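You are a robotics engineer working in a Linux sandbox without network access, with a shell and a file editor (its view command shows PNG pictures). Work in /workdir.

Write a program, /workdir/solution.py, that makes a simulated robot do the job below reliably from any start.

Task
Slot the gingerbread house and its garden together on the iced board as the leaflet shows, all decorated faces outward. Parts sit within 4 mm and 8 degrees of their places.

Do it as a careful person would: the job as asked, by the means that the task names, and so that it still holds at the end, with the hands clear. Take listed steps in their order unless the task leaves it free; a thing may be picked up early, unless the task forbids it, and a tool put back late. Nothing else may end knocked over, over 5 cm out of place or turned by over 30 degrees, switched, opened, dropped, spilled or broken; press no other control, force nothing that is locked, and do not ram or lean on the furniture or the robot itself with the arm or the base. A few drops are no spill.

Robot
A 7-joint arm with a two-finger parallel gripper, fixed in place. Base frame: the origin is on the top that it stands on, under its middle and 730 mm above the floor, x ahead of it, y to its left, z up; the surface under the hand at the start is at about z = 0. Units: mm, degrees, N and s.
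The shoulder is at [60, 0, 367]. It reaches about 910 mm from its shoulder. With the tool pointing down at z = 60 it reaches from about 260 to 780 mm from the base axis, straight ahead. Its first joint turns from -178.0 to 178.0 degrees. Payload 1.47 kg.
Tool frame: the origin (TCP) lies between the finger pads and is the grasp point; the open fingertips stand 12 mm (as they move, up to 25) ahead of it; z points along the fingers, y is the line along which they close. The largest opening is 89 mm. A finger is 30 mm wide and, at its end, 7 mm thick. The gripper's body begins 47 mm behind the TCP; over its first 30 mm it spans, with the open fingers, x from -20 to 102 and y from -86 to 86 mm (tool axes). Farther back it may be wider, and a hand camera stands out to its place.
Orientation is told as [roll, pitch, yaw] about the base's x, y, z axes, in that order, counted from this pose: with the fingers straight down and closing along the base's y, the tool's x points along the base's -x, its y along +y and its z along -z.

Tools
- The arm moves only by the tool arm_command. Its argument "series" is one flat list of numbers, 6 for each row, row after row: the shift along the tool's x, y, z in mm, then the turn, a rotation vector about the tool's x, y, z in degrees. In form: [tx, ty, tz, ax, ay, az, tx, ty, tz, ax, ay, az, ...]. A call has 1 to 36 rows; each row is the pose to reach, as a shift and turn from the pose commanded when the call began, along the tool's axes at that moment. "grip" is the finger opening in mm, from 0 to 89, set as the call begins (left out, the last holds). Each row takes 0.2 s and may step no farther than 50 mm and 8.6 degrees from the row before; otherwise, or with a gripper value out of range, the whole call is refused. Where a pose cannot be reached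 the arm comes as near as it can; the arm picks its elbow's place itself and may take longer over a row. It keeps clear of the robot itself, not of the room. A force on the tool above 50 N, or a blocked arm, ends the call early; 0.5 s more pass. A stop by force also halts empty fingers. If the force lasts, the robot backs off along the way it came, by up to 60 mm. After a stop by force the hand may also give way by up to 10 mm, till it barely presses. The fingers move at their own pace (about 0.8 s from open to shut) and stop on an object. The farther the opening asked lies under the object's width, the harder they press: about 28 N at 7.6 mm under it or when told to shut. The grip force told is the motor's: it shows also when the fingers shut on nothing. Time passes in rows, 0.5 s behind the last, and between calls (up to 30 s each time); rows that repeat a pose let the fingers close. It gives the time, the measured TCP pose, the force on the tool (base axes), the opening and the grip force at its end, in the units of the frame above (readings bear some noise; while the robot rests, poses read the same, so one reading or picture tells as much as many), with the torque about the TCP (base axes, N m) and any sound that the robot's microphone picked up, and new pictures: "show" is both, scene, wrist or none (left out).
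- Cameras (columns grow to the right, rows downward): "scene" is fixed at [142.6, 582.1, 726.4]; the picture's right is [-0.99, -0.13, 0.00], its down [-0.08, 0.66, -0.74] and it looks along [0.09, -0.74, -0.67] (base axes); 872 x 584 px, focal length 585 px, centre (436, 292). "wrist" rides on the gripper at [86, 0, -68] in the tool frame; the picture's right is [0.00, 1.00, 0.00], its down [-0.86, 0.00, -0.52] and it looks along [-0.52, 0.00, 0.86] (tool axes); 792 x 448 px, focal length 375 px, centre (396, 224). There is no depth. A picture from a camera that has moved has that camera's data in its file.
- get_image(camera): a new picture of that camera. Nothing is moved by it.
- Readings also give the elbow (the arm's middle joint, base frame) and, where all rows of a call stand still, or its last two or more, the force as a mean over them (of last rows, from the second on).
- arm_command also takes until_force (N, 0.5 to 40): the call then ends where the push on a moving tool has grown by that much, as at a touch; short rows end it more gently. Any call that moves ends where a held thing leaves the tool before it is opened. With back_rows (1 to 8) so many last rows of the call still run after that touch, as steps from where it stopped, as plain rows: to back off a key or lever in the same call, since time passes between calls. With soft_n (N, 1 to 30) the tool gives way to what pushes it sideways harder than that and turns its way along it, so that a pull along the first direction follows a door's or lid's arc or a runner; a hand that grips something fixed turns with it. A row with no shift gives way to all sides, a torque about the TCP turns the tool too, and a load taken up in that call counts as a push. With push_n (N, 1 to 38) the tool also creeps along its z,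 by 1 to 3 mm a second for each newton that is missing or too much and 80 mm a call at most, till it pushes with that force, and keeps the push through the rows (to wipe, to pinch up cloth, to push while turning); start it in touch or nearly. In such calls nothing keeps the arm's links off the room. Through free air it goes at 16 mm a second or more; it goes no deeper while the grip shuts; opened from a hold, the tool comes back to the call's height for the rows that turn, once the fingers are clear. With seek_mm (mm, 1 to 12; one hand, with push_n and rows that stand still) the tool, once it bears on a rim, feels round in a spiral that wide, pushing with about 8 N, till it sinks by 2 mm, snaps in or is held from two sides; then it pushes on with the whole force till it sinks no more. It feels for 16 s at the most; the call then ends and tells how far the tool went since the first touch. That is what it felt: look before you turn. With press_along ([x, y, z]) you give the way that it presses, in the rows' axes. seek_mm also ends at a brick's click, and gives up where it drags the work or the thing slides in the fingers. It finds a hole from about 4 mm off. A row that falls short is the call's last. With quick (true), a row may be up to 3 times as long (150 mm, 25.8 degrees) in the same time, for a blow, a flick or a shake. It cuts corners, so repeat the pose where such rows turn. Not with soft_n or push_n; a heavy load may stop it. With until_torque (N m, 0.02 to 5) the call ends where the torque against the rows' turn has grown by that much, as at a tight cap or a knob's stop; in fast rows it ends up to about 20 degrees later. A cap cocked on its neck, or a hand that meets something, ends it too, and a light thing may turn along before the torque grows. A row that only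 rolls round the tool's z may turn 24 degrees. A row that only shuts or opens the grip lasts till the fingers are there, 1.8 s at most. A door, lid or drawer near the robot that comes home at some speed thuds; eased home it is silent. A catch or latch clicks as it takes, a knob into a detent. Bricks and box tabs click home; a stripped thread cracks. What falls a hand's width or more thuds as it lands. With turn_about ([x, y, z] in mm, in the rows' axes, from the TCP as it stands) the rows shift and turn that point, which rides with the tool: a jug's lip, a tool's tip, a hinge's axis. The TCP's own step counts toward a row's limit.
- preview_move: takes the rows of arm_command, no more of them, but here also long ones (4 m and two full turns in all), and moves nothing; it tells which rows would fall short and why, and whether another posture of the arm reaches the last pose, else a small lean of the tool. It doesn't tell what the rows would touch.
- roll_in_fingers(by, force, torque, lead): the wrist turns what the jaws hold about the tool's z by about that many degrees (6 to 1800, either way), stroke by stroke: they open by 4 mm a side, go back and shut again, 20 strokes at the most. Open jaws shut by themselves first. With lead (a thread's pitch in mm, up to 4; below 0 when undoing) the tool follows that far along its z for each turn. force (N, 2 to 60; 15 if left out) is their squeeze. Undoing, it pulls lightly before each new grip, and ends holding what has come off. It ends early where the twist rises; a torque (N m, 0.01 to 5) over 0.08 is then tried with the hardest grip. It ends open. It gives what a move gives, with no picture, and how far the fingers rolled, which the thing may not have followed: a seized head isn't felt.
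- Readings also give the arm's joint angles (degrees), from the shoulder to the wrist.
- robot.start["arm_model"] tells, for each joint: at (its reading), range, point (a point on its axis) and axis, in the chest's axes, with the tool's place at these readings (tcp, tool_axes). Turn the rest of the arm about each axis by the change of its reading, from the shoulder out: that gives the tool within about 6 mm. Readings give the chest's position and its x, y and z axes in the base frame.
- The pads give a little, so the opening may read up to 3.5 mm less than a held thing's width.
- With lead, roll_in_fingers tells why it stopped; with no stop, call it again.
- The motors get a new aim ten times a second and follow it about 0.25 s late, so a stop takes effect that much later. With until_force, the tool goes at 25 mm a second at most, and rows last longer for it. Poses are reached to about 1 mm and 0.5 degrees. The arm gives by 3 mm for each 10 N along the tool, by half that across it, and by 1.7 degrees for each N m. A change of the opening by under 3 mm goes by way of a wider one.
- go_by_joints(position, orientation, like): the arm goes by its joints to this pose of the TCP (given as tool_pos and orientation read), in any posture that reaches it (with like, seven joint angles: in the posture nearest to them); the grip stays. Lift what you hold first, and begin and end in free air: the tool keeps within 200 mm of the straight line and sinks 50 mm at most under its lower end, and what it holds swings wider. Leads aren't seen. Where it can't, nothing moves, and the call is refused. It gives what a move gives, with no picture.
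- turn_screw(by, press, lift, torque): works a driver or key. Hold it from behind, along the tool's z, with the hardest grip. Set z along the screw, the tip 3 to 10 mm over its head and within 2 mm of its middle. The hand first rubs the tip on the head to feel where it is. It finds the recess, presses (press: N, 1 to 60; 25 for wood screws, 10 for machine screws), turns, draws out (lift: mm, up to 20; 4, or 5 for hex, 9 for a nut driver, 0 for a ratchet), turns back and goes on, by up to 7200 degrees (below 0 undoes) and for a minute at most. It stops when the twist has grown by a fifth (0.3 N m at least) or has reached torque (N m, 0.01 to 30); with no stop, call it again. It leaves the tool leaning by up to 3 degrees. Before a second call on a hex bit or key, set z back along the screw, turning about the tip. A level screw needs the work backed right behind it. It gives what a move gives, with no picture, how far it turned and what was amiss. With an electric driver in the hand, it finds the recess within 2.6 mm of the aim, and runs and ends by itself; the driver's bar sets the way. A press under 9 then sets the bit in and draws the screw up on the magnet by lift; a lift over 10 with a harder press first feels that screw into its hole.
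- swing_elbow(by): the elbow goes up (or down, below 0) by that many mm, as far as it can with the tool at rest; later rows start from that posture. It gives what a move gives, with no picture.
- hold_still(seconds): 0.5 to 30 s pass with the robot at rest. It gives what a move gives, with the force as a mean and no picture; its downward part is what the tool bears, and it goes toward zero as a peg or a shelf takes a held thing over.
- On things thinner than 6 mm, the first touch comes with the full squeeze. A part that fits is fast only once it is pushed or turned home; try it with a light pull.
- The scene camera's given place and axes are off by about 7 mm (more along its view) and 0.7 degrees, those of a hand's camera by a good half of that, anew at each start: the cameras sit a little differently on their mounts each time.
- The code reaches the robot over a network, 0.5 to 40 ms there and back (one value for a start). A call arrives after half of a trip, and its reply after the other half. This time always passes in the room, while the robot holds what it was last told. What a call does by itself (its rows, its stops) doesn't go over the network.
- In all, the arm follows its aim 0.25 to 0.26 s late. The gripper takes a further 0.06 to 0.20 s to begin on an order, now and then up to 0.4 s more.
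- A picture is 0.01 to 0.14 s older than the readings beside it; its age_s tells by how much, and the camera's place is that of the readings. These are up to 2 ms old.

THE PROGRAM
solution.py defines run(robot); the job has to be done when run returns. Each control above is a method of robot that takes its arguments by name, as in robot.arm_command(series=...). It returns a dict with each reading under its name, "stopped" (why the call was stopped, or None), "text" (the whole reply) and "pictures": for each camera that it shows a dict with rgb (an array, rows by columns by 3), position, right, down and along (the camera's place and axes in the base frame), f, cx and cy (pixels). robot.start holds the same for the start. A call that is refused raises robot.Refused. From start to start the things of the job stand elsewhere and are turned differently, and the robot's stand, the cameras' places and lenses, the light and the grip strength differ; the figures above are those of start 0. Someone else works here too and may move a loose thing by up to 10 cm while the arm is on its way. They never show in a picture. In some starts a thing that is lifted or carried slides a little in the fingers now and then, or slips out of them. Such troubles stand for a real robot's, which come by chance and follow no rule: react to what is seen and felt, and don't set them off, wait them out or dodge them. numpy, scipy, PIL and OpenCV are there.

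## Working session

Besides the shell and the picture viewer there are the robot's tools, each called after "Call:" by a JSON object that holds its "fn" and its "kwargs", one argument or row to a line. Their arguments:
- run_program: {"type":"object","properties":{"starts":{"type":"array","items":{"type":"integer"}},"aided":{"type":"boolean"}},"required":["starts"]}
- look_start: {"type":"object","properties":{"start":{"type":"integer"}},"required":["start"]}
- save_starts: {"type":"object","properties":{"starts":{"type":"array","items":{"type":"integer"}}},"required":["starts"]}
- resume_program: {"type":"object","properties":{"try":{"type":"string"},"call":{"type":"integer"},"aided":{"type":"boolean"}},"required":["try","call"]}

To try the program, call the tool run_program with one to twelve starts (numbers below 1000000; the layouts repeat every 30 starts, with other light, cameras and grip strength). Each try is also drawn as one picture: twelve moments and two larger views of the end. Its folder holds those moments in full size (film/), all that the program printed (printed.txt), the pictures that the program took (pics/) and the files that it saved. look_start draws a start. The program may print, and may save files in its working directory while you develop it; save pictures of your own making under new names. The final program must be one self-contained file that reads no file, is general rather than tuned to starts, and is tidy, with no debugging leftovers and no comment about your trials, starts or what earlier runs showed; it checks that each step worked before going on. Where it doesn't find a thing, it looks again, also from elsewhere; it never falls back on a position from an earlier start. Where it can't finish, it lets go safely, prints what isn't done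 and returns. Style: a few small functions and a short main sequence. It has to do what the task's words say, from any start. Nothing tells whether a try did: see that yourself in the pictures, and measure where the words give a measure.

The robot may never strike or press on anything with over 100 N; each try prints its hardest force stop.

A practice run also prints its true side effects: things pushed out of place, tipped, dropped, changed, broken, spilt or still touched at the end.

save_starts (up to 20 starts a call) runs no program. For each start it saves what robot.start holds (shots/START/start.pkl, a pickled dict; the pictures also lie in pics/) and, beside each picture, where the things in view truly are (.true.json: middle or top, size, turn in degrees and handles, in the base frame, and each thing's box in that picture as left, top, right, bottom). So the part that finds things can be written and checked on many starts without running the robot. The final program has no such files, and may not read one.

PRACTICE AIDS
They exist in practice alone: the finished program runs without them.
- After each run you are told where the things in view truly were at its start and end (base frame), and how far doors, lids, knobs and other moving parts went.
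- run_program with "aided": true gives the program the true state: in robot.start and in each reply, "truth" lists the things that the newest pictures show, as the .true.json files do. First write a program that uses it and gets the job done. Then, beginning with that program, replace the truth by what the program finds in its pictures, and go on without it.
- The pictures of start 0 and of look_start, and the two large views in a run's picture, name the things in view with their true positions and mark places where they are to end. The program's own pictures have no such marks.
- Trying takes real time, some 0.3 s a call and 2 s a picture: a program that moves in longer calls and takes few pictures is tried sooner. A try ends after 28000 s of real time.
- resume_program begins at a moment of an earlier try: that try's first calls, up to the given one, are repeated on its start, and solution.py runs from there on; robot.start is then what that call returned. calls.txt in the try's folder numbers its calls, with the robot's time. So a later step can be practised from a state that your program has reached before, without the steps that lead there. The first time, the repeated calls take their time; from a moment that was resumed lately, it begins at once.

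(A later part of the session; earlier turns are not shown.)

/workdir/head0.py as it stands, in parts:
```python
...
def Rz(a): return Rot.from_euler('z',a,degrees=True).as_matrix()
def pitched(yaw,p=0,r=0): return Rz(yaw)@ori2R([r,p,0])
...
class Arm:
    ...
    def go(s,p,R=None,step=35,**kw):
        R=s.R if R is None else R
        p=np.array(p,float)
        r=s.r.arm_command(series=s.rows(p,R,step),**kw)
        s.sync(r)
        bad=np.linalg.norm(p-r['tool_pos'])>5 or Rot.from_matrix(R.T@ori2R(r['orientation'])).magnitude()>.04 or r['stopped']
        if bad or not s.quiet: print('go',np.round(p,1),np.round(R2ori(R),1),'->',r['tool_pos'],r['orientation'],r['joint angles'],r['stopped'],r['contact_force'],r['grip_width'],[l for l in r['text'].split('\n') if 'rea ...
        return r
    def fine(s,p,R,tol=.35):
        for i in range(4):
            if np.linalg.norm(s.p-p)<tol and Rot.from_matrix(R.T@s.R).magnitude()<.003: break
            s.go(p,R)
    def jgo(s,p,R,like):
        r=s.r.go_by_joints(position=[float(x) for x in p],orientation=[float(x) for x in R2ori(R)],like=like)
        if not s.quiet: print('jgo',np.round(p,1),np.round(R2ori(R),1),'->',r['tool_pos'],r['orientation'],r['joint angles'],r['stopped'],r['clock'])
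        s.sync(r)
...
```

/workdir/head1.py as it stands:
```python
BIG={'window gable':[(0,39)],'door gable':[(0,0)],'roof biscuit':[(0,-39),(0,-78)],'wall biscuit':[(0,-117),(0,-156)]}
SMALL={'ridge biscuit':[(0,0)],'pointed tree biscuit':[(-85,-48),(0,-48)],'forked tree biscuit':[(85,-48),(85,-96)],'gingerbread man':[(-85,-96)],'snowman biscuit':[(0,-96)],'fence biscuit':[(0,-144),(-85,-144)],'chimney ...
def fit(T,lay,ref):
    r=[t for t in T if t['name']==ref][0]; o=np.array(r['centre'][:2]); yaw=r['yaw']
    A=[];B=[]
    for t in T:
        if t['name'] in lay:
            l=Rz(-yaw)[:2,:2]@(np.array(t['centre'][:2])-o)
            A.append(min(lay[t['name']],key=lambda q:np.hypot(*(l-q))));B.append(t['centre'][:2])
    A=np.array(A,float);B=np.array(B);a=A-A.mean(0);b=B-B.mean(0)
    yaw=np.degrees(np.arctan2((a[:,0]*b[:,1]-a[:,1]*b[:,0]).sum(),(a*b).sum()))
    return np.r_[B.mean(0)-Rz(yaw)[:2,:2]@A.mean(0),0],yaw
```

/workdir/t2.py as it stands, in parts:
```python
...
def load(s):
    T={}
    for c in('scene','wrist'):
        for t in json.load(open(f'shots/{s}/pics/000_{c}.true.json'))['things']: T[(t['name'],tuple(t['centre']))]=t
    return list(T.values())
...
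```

Call:
{"fn": "run_program", "kwargs": {
  "starts": [17,47],
  "aided": true
}}

```text
start 17: the program ran to its end; ended at 405 s after 299 calls; force stops 0; side effects: none; picture: runs/011_start17/film.png
truly, at the start (base frame, mm): iced board middle [405.0, 73.0, 10.0], turned -139.0 degrees; ridge biscuit middle [287.0, -291.0, 36.0], turned -119.0 degrees; door gable middle [689.0, 231.0, 63.0], turned -135.0 degrees; window gable middle [717.0, 203.0, 63.0], turned -135.0 degrees; chimney biscuit middle [120.0, -295.0, 36.0], turned -119.0 degrees; gingerbread man middle [245.0, -170.0, 44.0], turned -119.0 degrees; snowman biscuit middle [203.0, -244.0, 45.0], turned -119.0 degrees; wall biscuit middle [579.0, 342.0, 43.0], turned -135.0 degrees; roof biscuit middle [634.0, 286.0, 56.0], turned -135.0 degrees; forked tree biscuit middle [162.0, -318.0, 47.0], turned -119.0 degrees; pointed tree biscuit middle [287.0, -194.0, 51.0], turned -119.0 degrees; fence biscuit middle [203.0, -146.0, 30.0], turned -119.0 degrees; wall biscuit middle [607.0, 314.0, 43.0], turned -135.0 degrees; roof biscuit middle [662.0, 259.0, 56.0], turned -135.0 degrees; forked tree biscuit middle [203.0, -342.0, 47.0], turned -119.0 degrees; pointed tree biscuit middle [245.0, -268.0, 51.0], turned -119.0 degrees
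truly, at the end (base frame, mm): iced board middle [405.0, 73.0, 10.0], turned -139.0 degrees; ridge biscuit middle [287.0, -291.0, 36.0], turned -119.0 degrees; door gable middle [689.0, 231.0, 63.0], turned -135.0 degrees; window gable middle [717.0, 203.0, 63.0], turned -135.0 degrees; wall biscuit middle [580.0, 342.0, 43.0], turned -135.0 degrees; roof biscuit middle [634.0, 287.0, 56.0], turned -135.0 degrees; pointed tree biscuit middle [287.0, -194.0, 51.0], turned -119.0 degrees; wall biscuit middle [607.0, 314.0, 43.0], turned -135.0 degrees; roof biscuit middle [662.0, 259.0, 56.0], turned -135.0 degrees; forked tree biscuit middle [203.0, -342.0, 47.0], turned -119.0 degrees; pointed tree biscuit middle [245.0, -268.0, 51.0], turned -119.0 degrees; white pillar middle [692.0, 449.0, 60.0], turned -135.0 degrees; large biscuit holder middle [648.0, 273.0, 9.0], turned -135.0 degrees; white pillar middle [732.0, 409.0, 60.0], turned -135.0 degrees
i 28.0 7.9 4.4 2.5 7.9 4.1 
G wall 14.0 5.8 one 13.8 8.0 5.4 0.9 8.0 4.9 
G wall 28.0 7.0 move 27.4 7.9 1.0 2.5 7.9 0.6 
G wall 14.0 7.0 one 13.9 8.1 16.5 1.4 8.1 16.6 
G wall 14.0 7.0 one 14.4 7.9 1.1 1.4 7.9 1.7 
G wall 28.0 5.8 one 28.0 8.0 4.0 1.1 8.0 4.3 
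G wall 14.0 6.4 multi 13.5 7.8 4.9 2.3 7.8 4.8 
G wall 28.0 5.8 move 27.5 8.0 5.0 2.3 8.0 4.7 
G wall 14.0 5.8 multi 13.6 7.8 5.2 2.5 7.8 5.0 
G wall 28.0 6.4 move 27.7 7.8 4.9 2.5 7.8 4.7 
G wall 14.0 6.4 multi 13.8 7.9 4.6 2.3 7.9 5.2 
G wall 14.0 5.2 multi 13.6 7.9 17.5 2.5 7.9 18.2 
G wall 14.0 5.8 move 14.4 7.9 17.7 2.3 7.9 16.9 
G wall 14.0 7.0 one 14.4 8.1 3.1 1.1 8.1 3.1 
G wall 14.0 5.8 multi 14.4 8.1 4.7 2.4 8.1 3.9 
G wall 14.0 6.4 one 13.7 8.2 5.0 0.9 8.2 5.5 
G wall 28.0 6.4 one 27.5 7.9 5.2 1.1 7.9 5.5 
G wall 28.0 6.4 move 27.7 8.1 4.9 2.6 8.1 4.8 
G wall 28.0 5.8 move 27.4 8.0 5.4 2.5 8.0 4.9 
G wall 28.0 7.0 multi 27.2 8.2 1.2 2.5 8.2 1.0 
G wall 14.0 5.2 multi 14.0 7.9 17.7 2.5 7.9 17.6 
G wall 14.0 5.2 move 14.4 7.9 6.5 2.3 7.9 6.7 
G wall 14.0 6.4 move 13.9 7.9 17.2 2.6 7.9 16.5 
G wall 28.0 6.4 one 28.6 7.7 3.1 1.1 7.7 2.7 
G wall 28.0 6.4 move 28.0 8.0 4.6 2.5 8.0 4.5 
G wall 28.0 7.0 multi 27.4 8.0 1.1 2.5 8.0 1.3 
G wall 14.0 5.8 one 14.1 7.8 3.6 0.9 7.8 4.4 
G wall 14.0 7.0 multi 13.2 8.0 2.4 2.5 8.0 2.7 
G wall 14.0 5.2 one 14.0 7.8 17.6 0.9 7.8 17.8 
G wall 28.0 6.4 multi 28.4 8.1 3.1 2.5 8.1 2.8 
G wall 28.0 6.4 multi 28.0 8.2 4.3 2.5 8.2 5.5 
G wall 28.0 5.8 one 27.5 7.8 5.0 1.1 7.8 4.8 
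G wall 28.0 5.2 multi 27.8 8.0 18.1 2.5 8.0 17.5 
G wall 14.0 6.4 multi 14.2 8.1 2.6 2.5 8.1 2.3 
G wall 28.0 5.2 multi 27.7 8.1 17.6 2.5 8.1 17.6 
G wall 14.0 7.0 move 14.5 8.0 3.3 2.5 8.0 3.1 
G wall 28.0 5.8 move 28.1 8.0 5.1 2.5 8.0 4.8 
G wall 14.0 7.0 move 13.3 8.1 1.3 2.5 8.1 0.8 
G wall 28.0 6.4 multi 27.8 8.1 4.3 2.5 8.1 3.9 
G wall 14.0 7.0 move 13.7 8.0 1.4 2.5 8.0 1.4 
G wall 14.0 7.0 move 14.0 8.2 16.6 2.3 8.2 16.2 
G wall 28.0 5.2 move 28.6 7.9 6.8 2.5 7.9 6.3 
G wall 14.0 6.4 multi 13.7 8.1 16.7 2.7 8.1 16.6 
G wall 14.0 5.8 one 14.4 8.1 17.7 0.9 8.1 17.0 
G wall 28.0 7.0 one 28.6 8.1 2.4 1.1 8.1 2.7 
G wall 14.0 5.8 move 14.0 7.7 4.5 2.3 7.7 4.2 
G wall 28.0 5.2 move 27.5 8.0 6.4 2.5 8.0 6.5 
G wall 14.0 6.4 move 13.7 8.0 2.7 2.3 8.0 2.6 
G wall 28.0 7.0 multi 28.2 7.9 17.0 2.5 7.9 16.6 
G wall 14.0 6.4 one 14.5 7.9 3.2 1.1 7.9 3.2 
G wall 14.0 7.0 multi 14.0 7.9 1.7 2.3 7.9 2.6 
G wall 28.0 5.2 one 27.8 8.2 17.2 1.1 8.2 16.8 
G wall 14.0 5.2 one 14.2 8.0 6.4 0.9 8.0 6.8

start 47: the program ran to its end; ended at 419 s after 316 calls; force stops 0; side effects: ginger wall1 broken; picture: runs/011_start47/film.png
truly, at the start (base frame, mm): iced board middle [405.0, 73.0, 10.0], turned -139.0 degrees; ridge biscuit middle [287.0, -291.0, 36.0], turned -119.0 degrees; door gable middle [689.0, 231.0, 63.0], turned -135.0 degrees; window gable middle [717.0, 204.0, 63.0], turned -135.0 degrees; chimney biscuit middle [120.0, -295.0, 36.0], turned -119.0 degrees; gingerbread man middle [245.0, -170.0, 44.0], turned -119.0 degrees; snowman biscuit middle [203.0, -244.0, 45.0], turned -119.0 degrees; wall biscuit middle [579.0, 342.0, 43.0], turned -135.0 degrees; roof biscuit middle [634.0, 287.0, 56.0], turned -135.0 degrees; forked tree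 biscuit middle [162.0, -318.0, 47.0], turned -119.0 degrees; pointed tree biscuit middle [287.0, -193.0, 51.0], turned -119.0 degrees; fence biscuit middle [203.0, -146.0, 30.0], turned -119.0 degrees; wall biscuit middle [607.0, 314.0, 43.0], turned -135.0 degrees; roof biscuit middle [662.0, 259.0, 56.0], turned -135.0 degrees; forked tree biscuit middle [204.0, -342.0, 47.0], turned -119.0 degrees; pointed tree biscuit middle [245.0, -268.0, 51.0], turned -119.0 degrees
truly, at the end (base frame, mm): iced board middle [405.0, 73.0, 10.0], turned -139.0 degrees; ridge biscuit middle [287.0, -291.0, 36.0], turned -119.0 degrees; door gable middle [689.0, 231.0, 63.0], turned -135.0 degrees; window gable middle [717.0, 204.0, 63.0], turned -135.0 degrees; chimney biscuit middle [120.0, -295.0, 36.0], turned -119.0 degrees; gingerbread man middle [245.0, -170.0, 44.0], turned -119.0 degrees; wall biscuit middle [6150.0, 5235.0, -60705.0], turned -135.0 degrees; roof biscuit middle [634.0, 286.0, 56.0], turned -135.0 degrees; pointed tree biscuit middle [287.0, -193.0, 51.0], turned -119.0 degrees; fence biscuit middle [203.0, -146.0, 30.0], turned -119.0 degrees; wall biscuit middle [607.0, 314.0, 43.0], turned -135.0 degrees; roof biscuit middle [662.0, 259.0, 56.0], turned -135.0 degrees; fence biscuit middle [162.0, -220.0, 30.0], turned -119.0 degrees; large biscuit holder middle [648.0, 273.0, 9.0], turned -135.0 degrees; white pillar middle [732.0, 410.0, 60.0], turned -135.0 degrees; white pillar middle [692.0, 449.0, 60.0], turned -135.0 degrees
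.0 6.4 multi 27.9 8.0 4.1 2.5 8.0 3.6 
G wall 14.0 5.8 one 13.5 8.0 5.5 1.1 8.0 5.5 
G wall 28.0 7.0 move 27.5 8.1 19.9 3.1 8.1 19.8 
G wall 14.0 7.0 one 14.1 7.8 3.1 0.9 7.8 4.0 
G wall 14.0 7.0 one 13.5 7.9 1.0 1.0 7.9 1.0 
G wall 28.0 5.8 one 28.3 8.1 5.5 0.9 8.1 5.8 
G wall 14.0 6.4 multi 13.6 8.1 6.4 2.4 8.1 6.9 
G wall 28.0 5.8 move 27.9 8.3 6.0 2.5 8.3 6.3 
G wall 14.0 5.8 multi 13.5 8.1 6.4 2.4 8.1 6.3 
G wall 28.0 6.4 move 27.5 7.8 20.3 2.7 7.8 20.6 
G wall 14.0 6.4 multi 14.2 8.2 3.8 2.5 8.2 3.8 
G wall 14.0 5.2 multi 13.4 8.1 5.1 2.3 8.1 6.4 
G wall 14.0 5.8 move 13.7 7.8 5.6 2.4 7.8 6.5 
G wall 14.0 7.0 one 13.5 8.2 1.6 0.9 8.2 2.3 
G wall 14.0 5.8 multi 14.2 8.2 5.4 2.3 8.2 5.0 
G wall 14.0 6.4 one 13.7 6.5 0.0 2.0 6.5 0.0 CRASH
G roof 28.0 6.4 one 27.3 8.0 21.0 1.3 8.0 21.0 
G roof 28.0 6.4 move 28.4 7.9 3.2 2.6 7.9 3.0 
G roof 28.0 5.8 move 28.1 8.1 4.9 2.3 8.1 5.8 
G roof 28.0 7.0 multi 27.5 7.8 0.8 2.6 7.8 1.4 
G roof 14.0 5.2 multi 14.2 7.9 21.1 2.3 7.9 21.3 
G roof 14.0 5.2 move 14.4 8.0 8.7 2.4 8.0 7.9 
G roof 14.0 6.4 move 13.7 7.6 6.8 2.3 7.6 6.8 
G roof 28.0 6.4 one 27.6 8.1 6.4 1.1 8.1 5.9 
G roof 28.0 6.4 move 27.5 7.7 6.5 2.3 7.7 6.2 
G roof 28.0 7.0 multi 27.4 8.0 0.5 2.6 8.0 0.8 
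G roof 14.0 5.8 one 14.2 8.0 5.4 0.9 8.0 4.6 
G roof 14.0 7.0 multi 13.7 8.0 3.1 2.4 8.0 2.4 
G roof 14.0 5.2 one 14.1 8.0 5.6 0.9 8.0 5.4 
G roof 28.0 6.4 multi 27.6 7.7 5.8 2.6 7.7 5.8 
G roof 28.0 6.4 multi 27.4 8.0 6.0 2.3 8.0 5.7 
G roof 28.0 5.8 one 27.6 8.0 6.3 1.2 8.0 6.1 
G roof 28.0 5.2 multi 27.8 8.1 6.2 2.5 8.1 5.8 
G roof 14.0 6.4 multi 13.7 8.1 6.0 2.6 8.1 6.0 
G roof 28.0 5.2 multi 27.6 8.1 5.5 2.3 8.1 6.3 
G roof 14.0 7.0 move 13.6 7.7 0.7 2.4 7.7 0.8 
G roof 28.0 5.8 move 28.1 8.0 4.3 2.5 8.0 5.1 
G roof 14.0 7.0 move 13.5 8.2 20.5 2.4 8.2 20.8 
G roof 28.0 6.4 multi 28.5 8.3 2.8 2.5 8.3 3.1 
G roof 14.0 7.0 move 14.3 7.9 1.1 2.4 7.9 2.1 
G roof 14.0 7.0 move 14.0 8.0 2.5 2.3 8.0 2.5 
G roof 28.0 5.2 move 27.8 7.8 5.2 2.5 7.8 5.2 
G roof 14.0 6.4 multi 13.7 7.9 5.8 2.3 7.9 5.5 
G roof 14.0 5.8 one 13.5 7.9 6.3 1.1 7.9 5.7 
G roof 28.0 7.0 one 27.6 7.9 1.4 1.1 7.9 1.2 
G roof 14.0 5.8 move 14.2 8.1 5.2 2.5 8.1 5.5 
G roof 28.0 5.2 move 27.7 7.9 6.2 2.3 7.9 5.7 
G roof 14.0 6.4 move 13.4 8.1 6.4 2.4 8.1 5.9 
G roof 28.0 7.0 multi 27.6 7.8 0.9 2.5 7.8 1.0 
G roof 14.0 6.4 one 14.0 8.0 4.9 1.0 8.0 4.4 
G roof 14.0 7.0 multi 13.6 7.9 3.1 2.3 7.9 2.4 
G roof 28.0 5.2 one 27.9 7.9 5.6 1.2 7.9 5.1 
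G roof 14.0 5.2 one 13.4 7.9 6.1 0.9 7.9 5.9
```

```bash
cd /workdir && python3 - <<'E'
from collections import defaultdict
for s in (17,47):
    D=defaultdict(list)
    for l in open(f'runs/011_start{s}/printed.txt'):
        if l.startswith('G '):
            w=l.split(); D[(float(w[3]),float(w[2]))].append((w[4][:3],float(w[7]),float(w[8]),'C' if 'CRASH' in l else ''))
    for k in sorted(D): print(s,k,' '.join('%s%.0f%s'%(m[:2],f,c) for m,f,t,c in sorted(D[k])))
E
grep -v '^G' runs/011_start17/printed.txt | head -30
```

```text
17 (5.2, 14.0) mo6 mo17 mo18 mo18 mu18 mu18 mu18 mu18 on6 on18 on18 on18
17 (5.2, 28.0) mo6 mo7 mo7 mo18 mu7 mu18 mu18 mu18 on7 on7 on17 on18
17 (5.8, 14.0) mo4 mo5 mo17 mo18 mu5 mu5 mu17 mu17 on4 on4 on5 on18
17 (5.8, 28.0) mo4 mo5 mo5 mo5 mu4 mu4 mu5 mu18 on4 on5 on17 on18
17 (6.4, 14.0) mo3 mo3 mo4 mo17 mu3 mu5 mu5 mu17 on3 on3 on5 on5
17 (6.4, 28.0) mo5 mo5 mo5 mo5 mu3 mu4 mu4 mu4 on3 on5 on5 on5
17 (7.0, 14.0) mo1 mo1 mo3 mo17 mu1 mu2 mu2 mu2 on1 on1 on3 on16
17 (7.0, 28.0) mo1 mo1 mo3 mo3 mu1 mu1 mu3 mu17 on1 on2 on3 on3
47 (5.2, 14.0) mo6 mo6 mo8 mo9 mu5 mu6 mu6 mu21 on6 on6 on6 on6
47 (5.2, 28.0) mo5 mo5 mo6 mo6 mu6 mu6 mu6 mu6 on5 on6 on7 on7
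47 (5.8, 14.0) mo5 mo6 mo7 mo7 mu5 mu6 mu6 mu6 on5 on5 on6 on6
47 (5.8, 28.0) mo4 mo5 mo5 mo6 mu4 mu6 mu6 mu6 on6 on6 on6 on6
47 (6.4, 14.0) mo6 mo6 mo7 mo21 mu4 mu6 mu6 mu6 on0C on5 on20 on20
47 (6.4, 28.0) mo3 mo6 mo6 mo20 mu3 mu4 mu6 mu6 on4 on6 on20 on21
47 (7.0, 14.0) mo1 mo1 mo2 mo20 mu2 mu3 mu3 mu4 on1 on2 on3 on15
47 (7.0, 28.0) mo2 mo5 mo20 mo20 mu0 mu1 mu1 mu2 on1 on1 on1 on1
shut 18.4
go [579.3 341.7 170. ] [   0.     0.  -135.2] -> [576.9, 343.6, 174.9] [0.1, -0.1, -135.0] [32.8, 38.6, 1.1, 88.0, -0.9, 53.5, -10.8] None [-0.3, 1.1, 0.8] 18.1 []
clock: 17.4
tool_pos: [579.4, 341.7, 85.2]
orientation: [0.0, 0.0, -135.2]
contact_force: [0.2, -1.4, 1.1]
ft_torque: [-0.04, 0.01, 0.0]
grip_width: 8.0
grip_force: 18.1
joint angles: [32.3, 47.8, 1.2, 88.2, -1.3, 44.0, -10.6]
elbow: [272.2, 133.8, 527.6]
joints allow a turn about the tool's z of: [210.0, -190.0]
chest position: [-0.1, -0.1, 366.9]
chest axes: [[1.0, 0.0, 0.0], [0.0, 1.0, 0.0], [0.0, 0.0, 1.0]]
```

```bash
cd /workdir && cat head0.py head1.py > solution.py && cat >> solution.py <<'E'
def run(robot):
    a=Arm(robot); T=robot.start['truth']
    big=fit(T,BIG,'door gable')
    a.jgo([520,250,300],pitched(225),[30,0,0,120,0,60,-15])
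    D=[]
    r=robot.arm_command(series=[0.]*18,grip=0); D.append(('shut',0,0,0,r['grip_width'],r['grip_force'],0,False))
    rng=np.random.default_rng(0)
    def trial(name,pre,ask):
        r0=robot.arm_command(series=[0.]*6,grip=pre)
        r=robot.arm_command(series=[0.]*6,grip=ask)
        crash='crash' in r['text'] or 'crash' in r0['text']
        D.append((name,pre,ask,r0['grip_width'],r['grip_width'],r['grip_force'],r['clock']-r0['clock'],crash,r['contact_force']))
        return crash
    for i in range(24): trial('air',14.,[5.5,6.,6.5,7.][i%4])
    todo=[float(round(x,1)) for x in np.arange(4.6,8.3,.2) for _ in range(10)]
    rng.shuffle(todo)
    for name,rack,lay,k,dx,top,depth in [('wall biscuit',big,BIG,1,0,78,18),('roof biscuit',big,BIG,1,0,106,20),('door gable',big,BIG,0,0,120,32),('window gable',big,BIG,0,0,120,32),('roof biscuit',big,BIG,0,0,106,20),('wall biscuit',big,BIG,0,0,78,18)]:
        o,yaw=rack; x,y=lay[name][k]
        p=o+Rz(yaw)@[x+dx,y,top-depth+25]
        az=np.degrees(np.arctan2(p[1],p[0]-60))
        ty=min((yaw,yaw+180),key=lambda v:abs((v-az)%360-180)); R=pitched(ty)
        a.go(p*[1,1,0]+[0,0,170],R,grip=18); a.go(p+[0,0,25],R,step=20); a.fine(p+[0,0,25],R,.8); a.go(p,R,step=10); a.fine(p,R,.8)
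        while todo:
            if trial(name+str(k),14.,todo.pop()): break
        robot.arm_command(series=[0.]*6,grip=18); a.go(p*[1,1,0]+[0,0,170],R)
        if not todo: break
    pickle.dump(D,open('grip.pkl','wb'))
E
sed -i 's/if bad or not s.quiet: print/if not s.quiet: print/' solution.py
```

```text
(no output)
```

Call:
{"fn": "run_program", "kwargs": {
  "starts": [17,77,107,137,167],
  "aided": true
}}

```text
start 17: the program ran to its end; ended at 435 s after 441 calls; force stops 0; side effects: none; picture: runs/012_start17/film.png
truly, at the start (base frame, mm): iced board middle [405.0, 73.0, 10.0], turned -139.0 degrees; ridge biscuit middle [287.0, -291.0, 36.0], turned -119.0 degrees; door gable middle [689.0, 231.0, 63.0], turned -135.0 degrees; window gable middle [717.0, 203.0, 63.0], turned -135.0 degrees; chimney biscuit middle [120.0, -295.0, 36.0], turned -119.0 degrees; gingerbread man middle [245.0, -170.0, 44.0], turned -119.0 degrees; snowman biscuit middle [203.0, -244.0, 45.0], turned -119.0 degrees; wall biscuit middle [579.0, 342.0, 43.0], turned -135.0 degrees; roof biscuit middle [634.0, 286.0, 56.0], turned -135.0 degrees; forked tree biscuit middle [162.0, -318.0, 47.0], turned -119.0 degrees; pointed tree biscuit middle [287.0, -194.0, 51.0], turned -119.0 degrees; fence biscuit middle [203.0, -146.0, 30.0], turned -119.0 degrees; wall biscuit middle [607.0, 314.0, 43.0], turned -135.0 degrees; roof biscuit middle [662.0, 259.0, 56.0], turned -135.0 degrees; forked tree biscuit middle [203.0, -342.0, 47.0], turned -119.0 degrees; pointed tree biscuit middle [245.0, -268.0, 51.0], turned -119.0 degrees
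truly, at the end (base frame, mm): iced board middle [405.0, 73.0, 10.0], turned -139.0 degrees; ridge biscuit middle [287.0, -291.0, 36.0], turned -119.0 degrees; door gable middle [689.0, 231.0, 63.0], turned -135.0 degrees; window gable middle [717.0, 203.0, 63.0], turned -135.0 degrees; wall biscuit middle [579.0, 342.0, 43.0], turned -135.0 degrees; roof biscuit middle [634.0, 286.0, 56.0], turned -135.0 degrees; pointed tree biscuit middle [287.0, -194.0, 51.0], turned -119.0 degrees; wall biscuit middle [607.0, 314.0, 43.0], turned -135.0 degrees; roof biscuit middle [662.0, 259.0, 56.0], turned -135.0 degrees; forked tree biscuit middle [203.0, -342.0, 47.0], turned -119.0 degrees; pointed tree biscuit middle [245.0, -268.0, 51.0], turned -119.0 degrees; white pillar middle [692.0, 449.0, 60.0], turned -135.0 degrees; large biscuit holder middle [648.0, 273.0, 9.0], turned -135.0 degrees; white pillar middle [732.0, 409.0, 60.0], turned -135.0 degrees

start 77: the program ran to its end; ended at 485 s after 483 calls; force stops 1, the hardest at 54 N; side effects: ginger wall1 broken; ginger roof1 broken; ginger roof2 broken; ginger front broken; ginger back broken; picture: runs/012_start77/film.png
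truly, at the start (base frame, mm): iced board middle [405.0, 73.0, 10.0], turned -139.0 degrees; ridge biscuit middle [287.0, -291.0, 36.0], turned -119.0 degrees; door gable middle [689.0, 231.0, 63.0], turned -135.0 degrees; window gable middle [717.0, 204.0, 63.0], turned -135.0 degrees; chimney biscuit middle [120.0, -295.0, 36.0], turned -119.0 degrees; gingerbread man middle [245.0, -170.0, 44.0], turned -119.0 degrees; snowman biscuit middle [203.0, -244.0, 45.0], turned -119.0 degrees; wall biscuit middle [579.0, 342.0, 43.0], turned -135.0 degrees; roof biscuit middle [634.0, 287.0, 56.0], turned -135.0 degrees; forked tree biscuit middle [162.0, -318.0, 47.0], turned -119.0 degrees; pointed tree biscuit middle [287.0, -193.0, 51.0], turned -119.0 degrees; fence biscuit middle [203.0, -146.0, 30.0], turned -119.0 degrees; wall biscuit middle [607.0, 314.0, 43.0], turned -135.0 degrees; roof biscuit middle [662.0, 259.0, 56.0], turned -135.0 degrees; forked tree biscuit middle [204.0, -342.0, 47.0], turned -119.0 degrees; pointed tree biscuit middle [245.0, -268.0, 51.0], turned -119.0 degrees
truly, at the end (base frame, mm): iced board middle [405.0, 73.0, 10.0], turned -139.0 degrees; ridge biscuit middle [287.0, -291.0, 36.0], turned -119.0 degrees; door gable middle [8979.0, 2408.0, -60673.0], turned -135.0 degrees; window gable middle [730.0, 211.0, 63.0], turned -135.0 degrees; chimney biscuit middle [120.0, -295.0, 36.0], turned -119.0 degrees; gingerbread man middle [245.0, -170.0, 44.0], turned -119.0 degrees; snowman biscuit middle [203.0, -244.0, 45.0], turned -119.0 degrees; wall biscuit middle [6150.0, 5235.0, -60705.0], turned -135.0 degrees; roof biscuit middle [7565.0, 3821.0, -60680.0], turned -135.0 degrees; forked tree biscuit middle [162.0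, -318.0, 47.0], turned -119.0 degrees; pointed tree biscuit middle [287.0, -193.0, 51.0], turned -119.0 degrees; fence biscuit middle [203.0, -146.0, 30.0], turned -119.0 degrees; wall biscuit middle [615.0, 330.0, 43.0], turned -135.0 degrees; roof biscuit middle [666.0, 280.0, 56.0], turned -135.0 degrees; forked tree biscuit middle [204.0, -342.0, 47.0], turned -119.0 degrees; pointed tree biscuit middle [245.0, -268.0, 51.0], turned -119.0 degrees

start 107: the program ran to its end; ended at 503 s after 502 calls; force stops 0; side effects: ginger wall1 broken; ginger roof1 broken; ginger roof2 broken; ginger front broken; ginger back broken; picture: runs/012_start107/film.png
truly, at the start (base frame, mm): iced board middle [405.0, 73.0, 10.0], turned -139.0 degrees; ridge biscuit middle [287.0, -291.0, 36.0], turned -119.0 degrees; door gable middle [689.0, 231.0, 63.0], turned -135.0 degrees; window gable middle [717.0, 204.0, 63.0], turned -135.0 degrees; chimney biscuit middle [120.0, -295.0, 36.0], turned -119.0 degrees; gingerbread man middle [245.0, -170.0, 44.0], turned -119.0 degrees; snowman biscuit middle [203.0, -244.0, 45.0], turned -119.0 degrees; wall biscuit middle [579.0, 342.0, 43.0], turned -135.0 degrees; roof biscuit middle [634.0, 287.0, 56.0], turned -135.0 degrees; forked tree biscuit middle [162.0, -318.0, 47.0], turned -119.0 degrees; pointed tree biscuit middle [287.0, -193.0, 51.0], turned -119.0 degrees; fence biscuit middle [203.0, -146.0, 30.0], turned -119.0 degrees; wall biscuit middle [607.0, 314.0, 43.0], turned -135.0 degrees; roof biscuit middle [662.0, 259.0, 56.0], turned -135.0 degrees; forked tree biscuit middle [204.0, -342.0, 47.0], turned -119.0 degrees; pointed tree biscuit middle [245.0, -268.0, 51.0], turned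 -119.0 degrees
truly, at the end (base frame, mm): iced board middle [405.0, 73.0, 10.0], turned -139.0 degrees; ridge biscuit middle [287.0, -291.0, 36.0], turned -119.0 degrees; door gable middle [8979.0, 2408.0, -60673.0], turned -135.0 degrees; window gable middle [717.0, 204.0, 63.0], turned -135.0 degrees; chimney biscuit middle [120.0, -295.0, 36.0], turned -119.0 degrees; gingerbread man middle [245.0, -170.0, 44.0], turned -119.0 degrees; snowman biscuit middle [203.0, -244.0, 45.0], turned -119.0 degrees; wall biscuit middle [6150.0, 5235.0, -60705.0], turned -135.0 degrees; roof biscuit middle [7565.0, 3821.0, -60680.0], turned -135.0 degrees; forked tree biscuit middle [162.0, -318.0, 47.0], turned -119.0 degrees; pointed tree biscuit middle [287.0, -193.0, 51.0], turned -119.0 degrees; fence biscuit middle [203.0, -146.0, 30.0], turned -119.0 degrees; wall biscuit middle [607.0, 314.0, 43.0], turned -135.0 degrees; roof biscuit middle [662.0, 259.0, 56.0], turned -135.0 degrees; forked tree biscuit middle [204.0, -342.0, 47.0], turned -119.0 degrees; pointed tree biscuit middle [245.0, -268.0, 51.0], turned -119.0 degrees

start 137: the program ran to its end; ended at 489 s after 505 calls; force stops 0; side effects: ginger wall1 broken; ginger roof1 broken; ginger roof2 broken; ginger front broken; ginger back broken; picture: runs/012_start137/film.png
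truly, at the start (base frame, mm): iced board middle [405.0, 73.0, 10.0], turned -139.0 degrees; ridge biscuit middle [287.0, -291.0, 36.0], turned -119.0 degrees; door gable middle [689.0, 231.0, 63.0], turned -135.0 degrees; window gable middle [717.0, 204.0, 63.0], turned -135.0 degrees; chimney biscuit middle [120.0, -295.0, 36.0], turned -119.0 degrees; gingerbread man middle [245.0, -170.0, 44.0], turned -119.0 degrees; snowman biscuit middle [203.0, -244.0, 45.0], turned -119.0 degrees; wall biscuit middle [579.0, 342.0, 43.0], turned -135.0 degrees; roof biscuit middle [634.0, 287.0, 56.0], turned -135.0 degrees; forked tree biscuit middle [162.0, -318.0, 47.0], turned -119.0 degrees; pointed tree biscuit middle [287.0, -193.0, 51.0], turned -119.0 degrees; fence biscuit middle [203.0, -146.0, 30.0], turned -119.0 degrees; wall biscuit middle [607.0, 314.0, 43.0], turned -135.0 degrees; roof biscuit middle [662.0, 259.0, 56.0], turned -135.0 degrees; forked tree biscuit middle [204.0, -342.0, 47.0], turned -119.0 degrees; pointed tree biscuit middle [245.0, -268.0, 51.0], turned -119.0 degrees
truly, at the end (base frame, mm): iced board middle [405.0, 73.0, 10.0], turned -139.0 degrees; ridge biscuit middle [287.0, -291.0, 36.0], turned -119.0 degrees; door gable middle [8979.0, 2408.0, -60673.0], turned -135.0 degrees; window gable middle [717.0, 204.0, 63.0], turned -135.0 degrees; chimney biscuit middle [120.0, -295.0, 36.0], turned -119.0 degrees; gingerbread man middle [245.0, -170.0, 44.0], turned -119.0 degrees; snowman biscuit middle [203.0, -244.0, 45.0], turned -119.0 degrees; wall biscuit middle [6150.0, 5235.0, -60705.0], turned -135.0 degrees; roof biscuit middle [7565.0, 3821.0, -60680.0], turned -135.0 degrees; forked tree biscuit middle [162.0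, -318.0, 47.0], turned -119.0 degrees; pointed tree biscuit middle [287.0, -193.0, 51.0], turned -119.0 degrees; fence biscuit middle [203.0, -146.0, 30.0], turned -119.0 degrees; wall biscuit middle [607.0, 315.0, 43.0], turned -135.0 degrees; roof biscuit middle [662.0, 259.0, 56.0], turned -135.0 degrees; forked tree biscuit middle [204.0, -342.0, 47.0], turned -119.0 degrees; pointed tree biscuit middle [245.0, -268.0, 51.0], turned -119.0 degrees

start 167: the program ran to its end; ended at 383 s after 482 calls; force stops 0; side effects: ginger wall1 broken; ginger roof1 broken; ginger front broken; ginger back broken; ginger back is still touched; picture: runs/012_start167/film.png
truly, at the start (base frame, mm): iced board middle [405.0, 73.0, 10.0], turned -139.0 degrees; ridge biscuit middle [287.0, -291.0, 36.0], turned -119.0 degrees; door gable middle [689.0, 231.0, 63.0], turned -135.0 degrees; window gable middle [717.0, 204.0, 63.0], turned -135.0 degrees; chimney biscuit middle [120.0, -295.0, 36.0], turned -119.0 degrees; gingerbread man middle [245.0, -170.0, 44.0], turned -119.0 degrees; snowman biscuit middle [203.0, -244.0, 45.0], turned -119.0 degrees; wall biscuit middle [579.0, 342.0, 43.0], turned -135.0 degrees; roof biscuit middle [634.0, 287.0, 56.0], turned -135.0 degrees; forked tree biscuit middle [162.0, -318.0, 47.0], turned -119.0 degrees; pointed tree biscuit middle [287.0, -193.0, 51.0], turned -119.0 degrees; fence biscuit middle [203.0, -146.0, 30.0], turned -119.0 degrees; wall biscuit middle [607.0, 314.0, 43.0], turned -135.0 degrees; roof biscuit middle [662.0, 259.0, 56.0], turned -135.0 degrees; forked tree biscuit middle [204.0, -342.0, 47.0], turned -119.0 degrees; pointed tree biscuit middle [245.0, -268.0, 51.0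], turned -119.0 degrees
truly, at the end (base frame, mm): iced board middle [405.0, 73.0, 10.0], turned -139.0 degrees; ridge biscuit middle [287.0, -291.0, 36.0], turned -119.0 degrees; door gable middle [8979.0, 2408.0, -60673.0], turned -135.0 degrees; window gable middle [716.0, 213.0, 109.0], turned -135.0 degrees; chimney biscuit middle [120.0, -295.0, 36.0], turned -119.0 degrees; gingerbread man middle [245.0, -170.0, 44.0], turned -119.0 degrees; snowman biscuit middle [203.0, -244.0, 45.0], turned -119.0 degrees; wall biscuit middle [6150.0, 5235.0, -60705.0], turned -135.0 degrees; roof biscuit middle [7565.0, 3821.0, -60680.0], turned -135.0 degrees; forked tree biscuit middle [162.0, -318.0, 47.0], turned -119.0 degrees; pointed tree biscuit middle [287.0, -193.0, 51.0], turned -119.0 degrees; fence biscuit middle [203.0, -146.0, 30.0], turned -119.0 degrees; wall biscuit middle [609.0, 334.0, 43.0], turned -136.0 degrees; roof biscuit middle [662.0, 279.0, 56.0], turned -136.0 degrees; pointed tree biscuit middle [245.0, -268.0, 51.0], turned -119.0 degrees; fence biscuit middle [162.0, -220.0, 30.0], turned -119.0 degrees
```

```bash
cd /workdir && python3 - <<'E'
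import pickle, numpy as np
from collections import defaultdict
for s in (17,77,107,137,167):
    D=pickle.load(open(f'runs/012_start{s}/grip.pkl','rb'))
    air=[d[4]-d[2] for d in D if d[0]=='air']
    print('start',s,'shut',D[0][5],'air err',np.round(np.sort(air),1).tolist())
    T=defaultdict(list); ok=True
    for d in D[25:]:
        T[d[2]].append(d)
    for k in sorted(T):
        print('  %.1f'%k,' '.join(('X' if d[7] else '%.0f'%d[5] if d[4]>7.3 and d[4]<9.5 else '-') for d in sorted(T[k],key=lambda d:99 if d[7] else d[5])))
E
```

```text
start 17 shut 18.5 air err [-1.0, -0.9, -0.8, -0.7, -0.6, -0.5, -0.4, -0.4, -0.3, -0.2, -0.2, 0.0, 0.1, 0.2, 0.3, 0.4, 0.4, 0.5, 0.6, 0.7, 0.8, 0.9, 1.0, 1.2]
  4.6 8 8 8 8 9 9 18 18 18 18
  4.8 7 7 8 9 18 18 18 18 18 18
  5.0 7 7 8 8 17 18 18 18 18 18
  5.2 6 7 7 7 7 17 18 18 18 18
  5.4 4 5 5 5 5 6 6 7 7 17
  5.6 4 4 5 5 6 6 6 7 7 7
  5.8 4 4 4 4 5 5 6 6 17 18
  6.0 4 4 5 5 5 6 17 17 17 18
  6.2 2 4 4 5 5 5 5 5 6 18
  6.4 3 4 4 4 4 5 5 5 17 17
  6.6 2 4 4 4 4 5 16 17 17 17
  6.8 3 4 4 4 4 17 17 17 17 17
  7.0 0 1 1 1 2 3 3 3 17 17
  7.2 0 0 1 1 1 1 1 2 3 3
  7.4 0 0 1 1 1 1 1 1 3 3
  7.6 0 0 1 1 1 1 2 2 2 3
  7.8 0 0 0 0 0 0 0 1 2 2
  8.0 0 0 0 0 0 0 0 1 1 1
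  8.2 0 0 0 0 0 0 0 1 1 2
start 77 shut 22.9 air err [-1.1, -0.9, -0.8, -0.7, -0.7, -0.7, -0.5, -0.5, -0.5, -0.4, -0.4, -0.1, -0.1, 0.0, 0.2, 0.2, 0.2, 0.3, 0.3, 0.3, 0.4, 0.5, 0.7, 0.9]
  4.6 - - - - - - - - - 10
  4.8 - - - - - - - - X X
  5.0 - - - - - - - - - 21
  5.2 - - - - - - - 22 22 X
  5.4 - - - - - - - - - 8
  5.6 - - - - - - - 8 8 22
  5.8 - - - - - - - - - 8
  6.0 - - - - - - 5 6 6 21
  6.2 - - - - - - - - - -
  6.4 - - - - - - - - - 3
  6.6 - - - - - - - - - 6
  6.8 - - - - - - - - 3 21
  7.0 - - - - - - - 1 2 5
  7.2 - - 0 0 - 0 0 - 0 -
  7.4 0 0 0 0 - - 0 0 - -
  7.6 0 0 0 - 0 - 0 - - -
  7.8 0 0 - 0 0 - - - 0 1
  8.0 0 - 0 0 0 0 0 - 0 0
  8.2 0 0 0 0 0 0 0 0 2 X
start 107 shut 22.5 air err [-1.0, -1.0, -0.8, -0.6, -0.5, -0.5, -0.4, -0.4, -0.2, -0.1, -0.1, 0.0, 0.0, 0.2, 0.3, 0.3, 0.3, 0.5, 0.6, 0.7, 0.7, 0.8, 0.8, 1.0]
  4.6 21 22 22 22 23 23 23 23 23 X
  4.8 14 20 21 21 21 21 22 22 22 X
  5.0 10 14 14 21 21 22 22 22 23 X
  5.2 9 9 9 10 21 22 22 22 22 22
  5.4 11 12 21 21 21 21 21 21 22 22
  5.6 8 8 9 11 21 21 21 21 22 22
  5.8 8 8 9 18 21 21 22 22 X X
  6.0 5 6 21 21 21 21 22 22 22 22
  6.2 6 6 6 21 21 21 21 21 21 22
  6.4 4 5 5 5 5 6 6 6 21 22
  6.6 3 4 4 4 5 6 6 20 21 21
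  6.8 4 4 4 4 4 4 5 5 21 22
  7.0 1 1 1 1 3 4 5 20 22 22
  7.2 0 1 2 2 3 4 4 4 4 4
  7.4 0 1 1 1 1 2 3 4 4 4
  7.6 0 0 0 0 0 0 1 1 2 2
  7.8 0 0 0 0 0 0 0 0 3 3
  8.0 0 0 0 0 0 1 1 1 2 2
  8.2 0 0 0 0 0 0 0 0 0 1
start 137 shut 22.4 air err [-1.1, -1.0, -1.0, -0.9, -0.9, -0.8, -0.6, -0.6, -0.4, -0.3, -0.2, -0.2, -0.2, -0.2, -0.2, -0.1, 0.3, 0.3, 0.5, 0.6, 0.7, 0.7, 0.8, 1.2]
  4.6 9 10 10 10 10 11 11 11 11 12
  4.8 8 10 11 11 11 21 22 22 22 X
  5.0 8 10 10 11 11 21 22 22 X X
  5.2 6 6 8 9 10 21 21 22 22 X
  5.4 6 6 6 7 7 8 8 9 22 22
  5.6 4 5 5 5 6 6 6 6 6 8
  5.8 5 5 5 5 5 6 6 6 7 7
  6.0 3 4 5 5 5 5 5 5 6 7
  6.2 3 4 5 5 6 6 6 6 6 6
  6.4 4 4 5 5 5 5 6 6 6 6
  6.6 4 5 5 6 6 6 6 6 7 20
  6.8 2 3 4 4 5 20 20 20 22 X
  7.0 1 1 1 1 2 2 3 4 5 20
  7.2 0 0 0 0 0 1 1 1 1 3
  7.4 0 0 1 1 2 2 2 2 4 4
  7.6 0 0 0 1 1 2 3 3 3 4
  7.8 0 0 0 0 0 0 1 2 2 2
  8.0 0 0 0 0 0 1 1 1 1 2
  8.2 0 0 0 1 1 1 1 1 1 2
start 167 shut 22.8 air err [-0.9, -0.8, -0.8, -0.7, -0.7, -0.7, -0.4, -0.4, -0.4, -0.3, -0.2, 0.0, 0.0, 0.0, 0.0, 0.2, 0.2, 0.3, 0.3, 0.5, 0.6, 0.7, 0.9, 0.9]
  4.6 - - - - - - - - - 22
  4.8 11 - - - - - - - - -
  5.0 - - - - - - - - - X
  5.2 9 11 - - - - - - - -
  5.4 - - - - - - - - - -
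  5.6 - - - - - - - - 21 X
  5.8 8 - - - - - - - - -
  6.0 5 6 6 - - - - - - X
  6.2 - - - - - - - - - -
  6.4 - - - - - - - - - 21
  6.6 6 - - - - - - - - -
  6.8 5 - - - - - - - - 21
  7.0 3 3 - 18 - - - - - -
  7.2 - - - - - - - - - -
  7.4 - - - - - - - - - -
  7.6 - - - - - - - - - -
  7.8 0 0 - - - - - - - -
  8.0 0 - - - - - - - - -
  8.2 0 1 1 1 - - - - - -
```

```bash
cd /workdir && python3 - <<'E'
import pickle, numpy as np
for s in (17,107,137):
    D=pickle.load(open(f'runs/012_start{s}/grip.pkl','rb'))
    print(s,' | '.join('%.1f>%.1f(%.1f)'%(d[3],d[4],d[2]) for d in D if d[0]=='air'))
    L=[d for d in D[25:] if 7.3<d[4]<9.5 or d[7]]
    for lo,hi in ((6.5,7.1),(5.5,6.5),(4.7,5.5)):
        S=[d for d in L if lo<d[2]<hi]
        sp=np.array([d[5]>13 or d[7] for d in S]); pre=np.array([d[3] for d in S]); t=np.array([d[6] for d in S])
        print('  ',lo,hi,'pre spike',np.sort(pre[sp]),'pre ok',np.sort(pre[~sp]))
        print('       t spike',np.round(np.sort(t[sp]),1),'t ok',np.round(np.sort(t[~sp]),1))
E
```

```text
17 13.8>6.1(5.5) | 13.9>6.0(6.0) | 14.2>6.1(6.5) | 14.2>6.1(7.0) | 13.9>6.7(5.5) | 14.4>6.8(6.0) | 13.6>5.5(6.5) | 13.6>7.4(7.0) | 14.1>5.7(5.5) | 14.5>6.4(6.0) | 13.5>7.2(6.5) | 14.0>6.3(7.0) | 14.2>4.7(5.5) | 13.4>5.5(6.0) | 13.7>6.2(6.5) | 13.3>6.8(7.0) | 14.0>6.0(5.5) | 14.0>6.3(6.0) | 13.8>6.1(6.5) | 14.0>8.0(7.0) | 14.1>5.6(5.5) | 13.7>5.8(6.0) | 13.7>7.4(6.5) | 14.1>6.4(7.0)
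   6.5 7.1 pre spike [13.4 13.4 13.4 13.5 13.5 13.6 13.6 13.7 13.7 13.8 14. ] pre ok [13.4 13.4 13.5 13.5 13.6 13.8 13.8 13.9 13.9 14.  14.  14.  14.1 14.2
 14.2 14.3 14.5 14.5 14.7]
       t spike [0.9 0.9 0.9 0.9 1.  1.  1.1 1.1 1.1 1.1 1.1] t ok [0.9 0.9 0.9 0.9 0.9 0.9 0.9 0.9 0.9 0.9 0.9 0.9 0.9 0.9 0.9 0.9 1.  1.2
 1.5]
   5.5 6.5 pre spike [13.7 14.1 14.3 14.3 14.4 14.4 14.5 14.5 14.6] pre ok [13.3 13.4 13.4 13.4 13.4 13.4 13.5 13.5 13.5 13.6 13.6 13.6 13.6 13.6
 13.6 13.7 13.7 13.7 13.8 13.8 13.8 13.9 13.9 14.  14.  14.  14.  14.
 14.  14.  14.  14.  14.1 14.1 14.1 14.1 14.2 14.3 14.3 14.4 14.5]
       t spike [0.9 0.9 1.  1.  1.1 1.1 1.1 1.2 1.3] t ok [0.9 0.9 0.9 0.9 0.9 0.9 0.9 0.9 0.9 0.9 0.9 0.9 0.9 0.9 0.9 0.9 0.9 0.9
 0.9 0.9 0.9 0.9 0.9 0.9 1.  1.1 1.1 1.1 1.1 1.1 1.1 1.1 1.1 1.1 1.1 1.1
 1.1 1.1 1.1 1.1 1.8]
   4.7 5.5 pre spike [13.3 13.4 13.5 13.5 13.5 13.6 13.6 13.6 13.7 13.7 13.8 13.8 13.8 13.9
 14.1 14.2 14.2 14.4] pre ok [13.5 13.5 13.6 13.6 13.8 13.9 14.  14.1 14.1 14.1 14.2 14.3 14.3 14.3
 14.3 14.3 14.3 14.3 14.4 14.5 14.5 14.6]
       t spike [0.9 0.9 0.9 0.9 0.9 0.9 0.9 0.9 1.  1.  1.1 1.1 1.1 1.1 1.1 1.2 1.2 1.2] t ok [0.9 0.9 0.9 0.9 0.9 0.9 0.9 0.9 0.9 0.9 0.9 0.9 1.  1.  1.1 1.1 1.1 1.1
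 1.1 1.1 1.1 1.3]
107 14.1>6.0(5.5) | 14.0>5.9(6.0) | 14.0>5.7(6.5) | 13.8>7.8(7.0) | 13.9>5.8(5.5) | 13.5>5.5(6.0) | 13.6>7.2(6.5) | 13.8>6.5(7.0) | 14.6>4.9(5.5) | 13.6>5.0(6.0) | 14.3>6.8(6.5) | 13.5>7.7(7.0) | 13.6>5.1(5.5) | 14.0>6.2(6.0) | 13.9>6.3(6.5) | 14.2>7.0(7.0) | 13.7>5.5(5.5) | 13.9>5.0(6.0) | 14.6>6.4(6.5) | 13.6>7.3(7.0) | 14.2>6.5(5.5) | 14.5>6.8(6.0) | 13.6>7.1(6.5) | 14.3>6.6(7.0)
   6.5 7.1 pre spike [13.5 13.7 14.  14.1 14.2 14.3 14.4 14.5] pre ok [13.5 13.5 13.5 13.7 13.7 13.8 13.8 13.8 13.9 13.9 13.9 14.  14.  14.
 14.  14.  14.  14.1 14.2 14.2 14.4 14.5]
       t spike [0.9 0.9 0.9 0.9 1.  1.  1.3 1.4] t ok [0.9 0.9 0.9 0.9 0.9 0.9 0.9 0.9 0.9 0.9 0.9 0.9 1.  1.  1.  1.  1.1 1.1
 1.2 1.4 1.5 1.6]
   5.5 6.5 pre spike [13.2 13.6 13.8 13.8 13.8 13.9 13.9 13.9 13.9 13.9 13.9 13.9 13.9 13.9
 14.  14.  14.  14.1 14.1 14.1 14.1 14.1 14.1 14.2 14.2 14.2 14.2 14.4
 14.4 14.6] pre ok [13.5 13.5 13.5 13.7 13.7 13.8 13.8 13.9 13.9 14.  14.  14.  14.  14.1
 14.1 14.1 14.2 14.3 14.3 14.3]
       t spike [0.9 0.9 0.9 0.9 0.9 0.9 0.9 0.9 0.9 0.9 0.9 0.9 0.9 1.  1.  1.  1.  1.
 1.  1.  1.1 1.1 1.1 1.1 1.1 1.1 1.2 1.3 1.3 1.7] t ok [0.9 0.9 0.9 0.9 0.9 0.9 0.9 1.  1.  1.  1.  1.  1.1 1.1 1.1 1.1 1.5 1.5
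 1.5 1.6]
   4.7 5.5 pre spike [13.4 13.4 13.4 13.4 13.5 13.5 13.5 13.5 13.5 13.5 13.6 13.7 13.7 13.7
 13.7 13.8 13.8 13.9 13.9 13.9 14.  14.  14.  14.1 14.1 14.1 14.2 14.2
 14.2 14.2 14.2 14.3 14.4] pre ok [13.9 13.9 13.9 14.1 14.1 14.4 14.5]
       t spike [0.9 0.9 0.9 0.9 1.  1.  1.  1.  1.  1.  1.  1.  1.1 1.1 1.1 1.1 1.1 1.1
 1.1 1.1 1.1 1.1 1.1 1.2 1.2 1.2 1.4 1.5 1.5 1.5 1.6 1.6 1.6] t ok [0.9 0.9 0.9 1.2 1.5 1.9 1.9]
137 13.9>6.0(5.5) | 13.6>5.8(6.0) | 13.9>5.9(6.5) | 14.0>8.2(7.0) | 13.8>5.4(5.5) | 13.6>5.4(6.0) | 13.7>7.2(6.5) | 13.8>6.8(7.0) | 14.6>4.7(5.5) | 13.5>5.1(6.0) | 14.3>6.8(6.5) | 13.6>7.7(7.0) | 13.4>5.1(5.5) | 14.5>6.8(6.0) | 13.5>7.1(6.5) | 14.4>6.8(7.0) | 13.7>5.3(5.5) | 13.5>5.0(6.0) | 14.3>6.3(6.5) | 13.6>7.3(7.0) | 13.9>4.5(5.5) | 13.5>4.9(6.0) | 14.0>6.2(6.5) | 14.0>6.1(7.0)
   6.5 7.1 pre spike [13.4 13.5 13.5 13.5 13.6 13.6 13.9] pre ok [13.5 13.6 13.6 13.7 13.7 13.7 13.7 13.8 13.8 13.9 13.9 14.  14.  14.
 14.  14.  14.  14.1 14.1 14.1 14.1 14.1 14.4]
       t spike [0.9 0.9 0.9 1.1 1.1 1.1 1.3] t ok [0.9 0.9 0.9 0.9 0.9 0.9 0.9 0.9 0.9 0.9 0.9 0.9 0.9 0.9 0.9 0.9 1.  1.
 1.1 1.1 1.3 1.4 1.4]
   5.5 6.5 pre spike [] pre ok [13.4 13.5 13.6 13.6 13.6 13.6 13.6 13.6 13.6 13.7 13.7 13.7 13.7 13.7
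 13.7 13.7 13.8 13.9 13.9 13.9 13.9 13.9 13.9 13.9 13.9 13.9 14.  14.
 14.  14.  14.  14.  14.  14.  14.  14.  14.  14.  14.1 14.1 14.1 14.1
 14.1 14.1 14.2 14.2 14.2 14.3 14.3 14.3]
       t spike [] t ok [0.9 0.9 0.9 0.9 0.9 0.9 0.9 0.9 0.9 0.9 0.9 0.9 0.9 0.9 0.9 0.9 0.9 0.9
 0.9 0.9 0.9 0.9 0.9 0.9 0.9 0.9 0.9 0.9 0.9 0.9 0.9 0.9 0.9 0.9 0.9 1.
 1.  1.  1.  1.  1.1 1.1 1.1 1.1 1.1 1.1 1.1 1.1 1.2 1.4]
   4.7 5.5 pre spike [13.6 13.7 13.7 13.7 13.7 13.8 13.8 13.8 13.8 13.8 13.8 13.9 14.  14.
 14.1 14.2 14.2] pre ok [13.3 13.3 13.4 13.4 13.6 13.6 13.7 13.8 13.9 13.9 13.9 13.9 13.9 13.9
 14.  14.  14.1 14.1 14.1 14.1 14.2 14.2 14.3]
       t spike [0.9 0.9 0.9 0.9 0.9 0.9 0.9 0.9 1.  1.  1.1 1.1 1.1 1.1 1.6 1.6 1.7] t ok [0.9 0.9 0.9 0.9 0.9 0.9 0.9 0.9 0.9 0.9 0.9 1.  1.  1.1 1.1 1.1 1.1 1.1
 1.2 1.4 1.6 1.6 1.8]
```

```bash
cd /workdir && python3 - <<'E'
import pickle, numpy as np, cv2
img=np.full((620,1500,3),255,np.uint8)
for j,s in enumerate((17,107,137)):
    D=pickle.load(open(f'runs/012_start{s}/grip.pkl','rb'))
    L=[d for d in D[25:] if 7.3<d[4]<9.5 or d[7]]
    from collections import Counter
    print(s,[(n,sum(1 for d in L if d[0]==n and d[2]<7.1),sum(1 for d in L if d[0]==n and (d[5]>13 or d[7])),np.round(np.mean([d[8] for d in L if d[0]==n and d[5]>4],0),1).tolist()) for n in dict.fromkeys(d[0] for d in L)])
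    for d in L:
        x=int(j*500+250+(d[3]-14)*250+np.random.uniform(-8,8)); y=int(30+(8.3-d[2])*150+np.random.uniform(-8,8))
        f=d[5]; c=(0,0,0) if d[7] else (0,0,255) if f>13 else (200,100,0)
        cv2.putText(img,'X' if d[7] else '%.0f'%f,(x,y),0,.42,c,1+(f>13))
    for a in (8,7,6,5): cv2.putText(img,'ask%d'%a,(j*500,int(30+(8.3-a)*150)),0,.45,(0,120,0),1)
    for p in (13.5,14,14.5): cv2.putText(img,str(p),(int(j*500+250+(p-14)*250),612),0,.45,(0,120,0),1)
cv2.imwrite('v/grip.png',img)
E
```

```text
17 [('wall biscuit1', 130, 42, [-0.0, 0.0, 0.0])]
107 [('wall biscuit1', 3, 2, [0.0, -0.0, -0.2]), ('roof biscuit1', 20, 11, [0.0, -0.0, 0.0]), ('door gable0', 15, 7, [-0.1, 0.0, 0.1]), ('window gable0', 2, 1, [0.1, -0.2, 0.6]), ('roof biscuit0', 1, 1, [0.7, 0.0, 0.6]), ('wall biscuit0', 89, 59, [-0.1, -0.0, 0.3])]
137 [('wall biscuit1', 3, 1, [-0.4, -0.2, -1.1]), ('roof biscuit1', 33, 6, [0.0, -0.1, 0.1]), ('door gable0', 39, 4, [-0.0, 0.0, 0.1]), ('window gable0', 3, 1, [-0.5, 0.2, -0.2]), ('roof biscuit0', 7, 1, [0.0, 0.2, -0.1]), ('wall biscuit0', 45, 11, [-0.0, -0.1, -0.1])]
```

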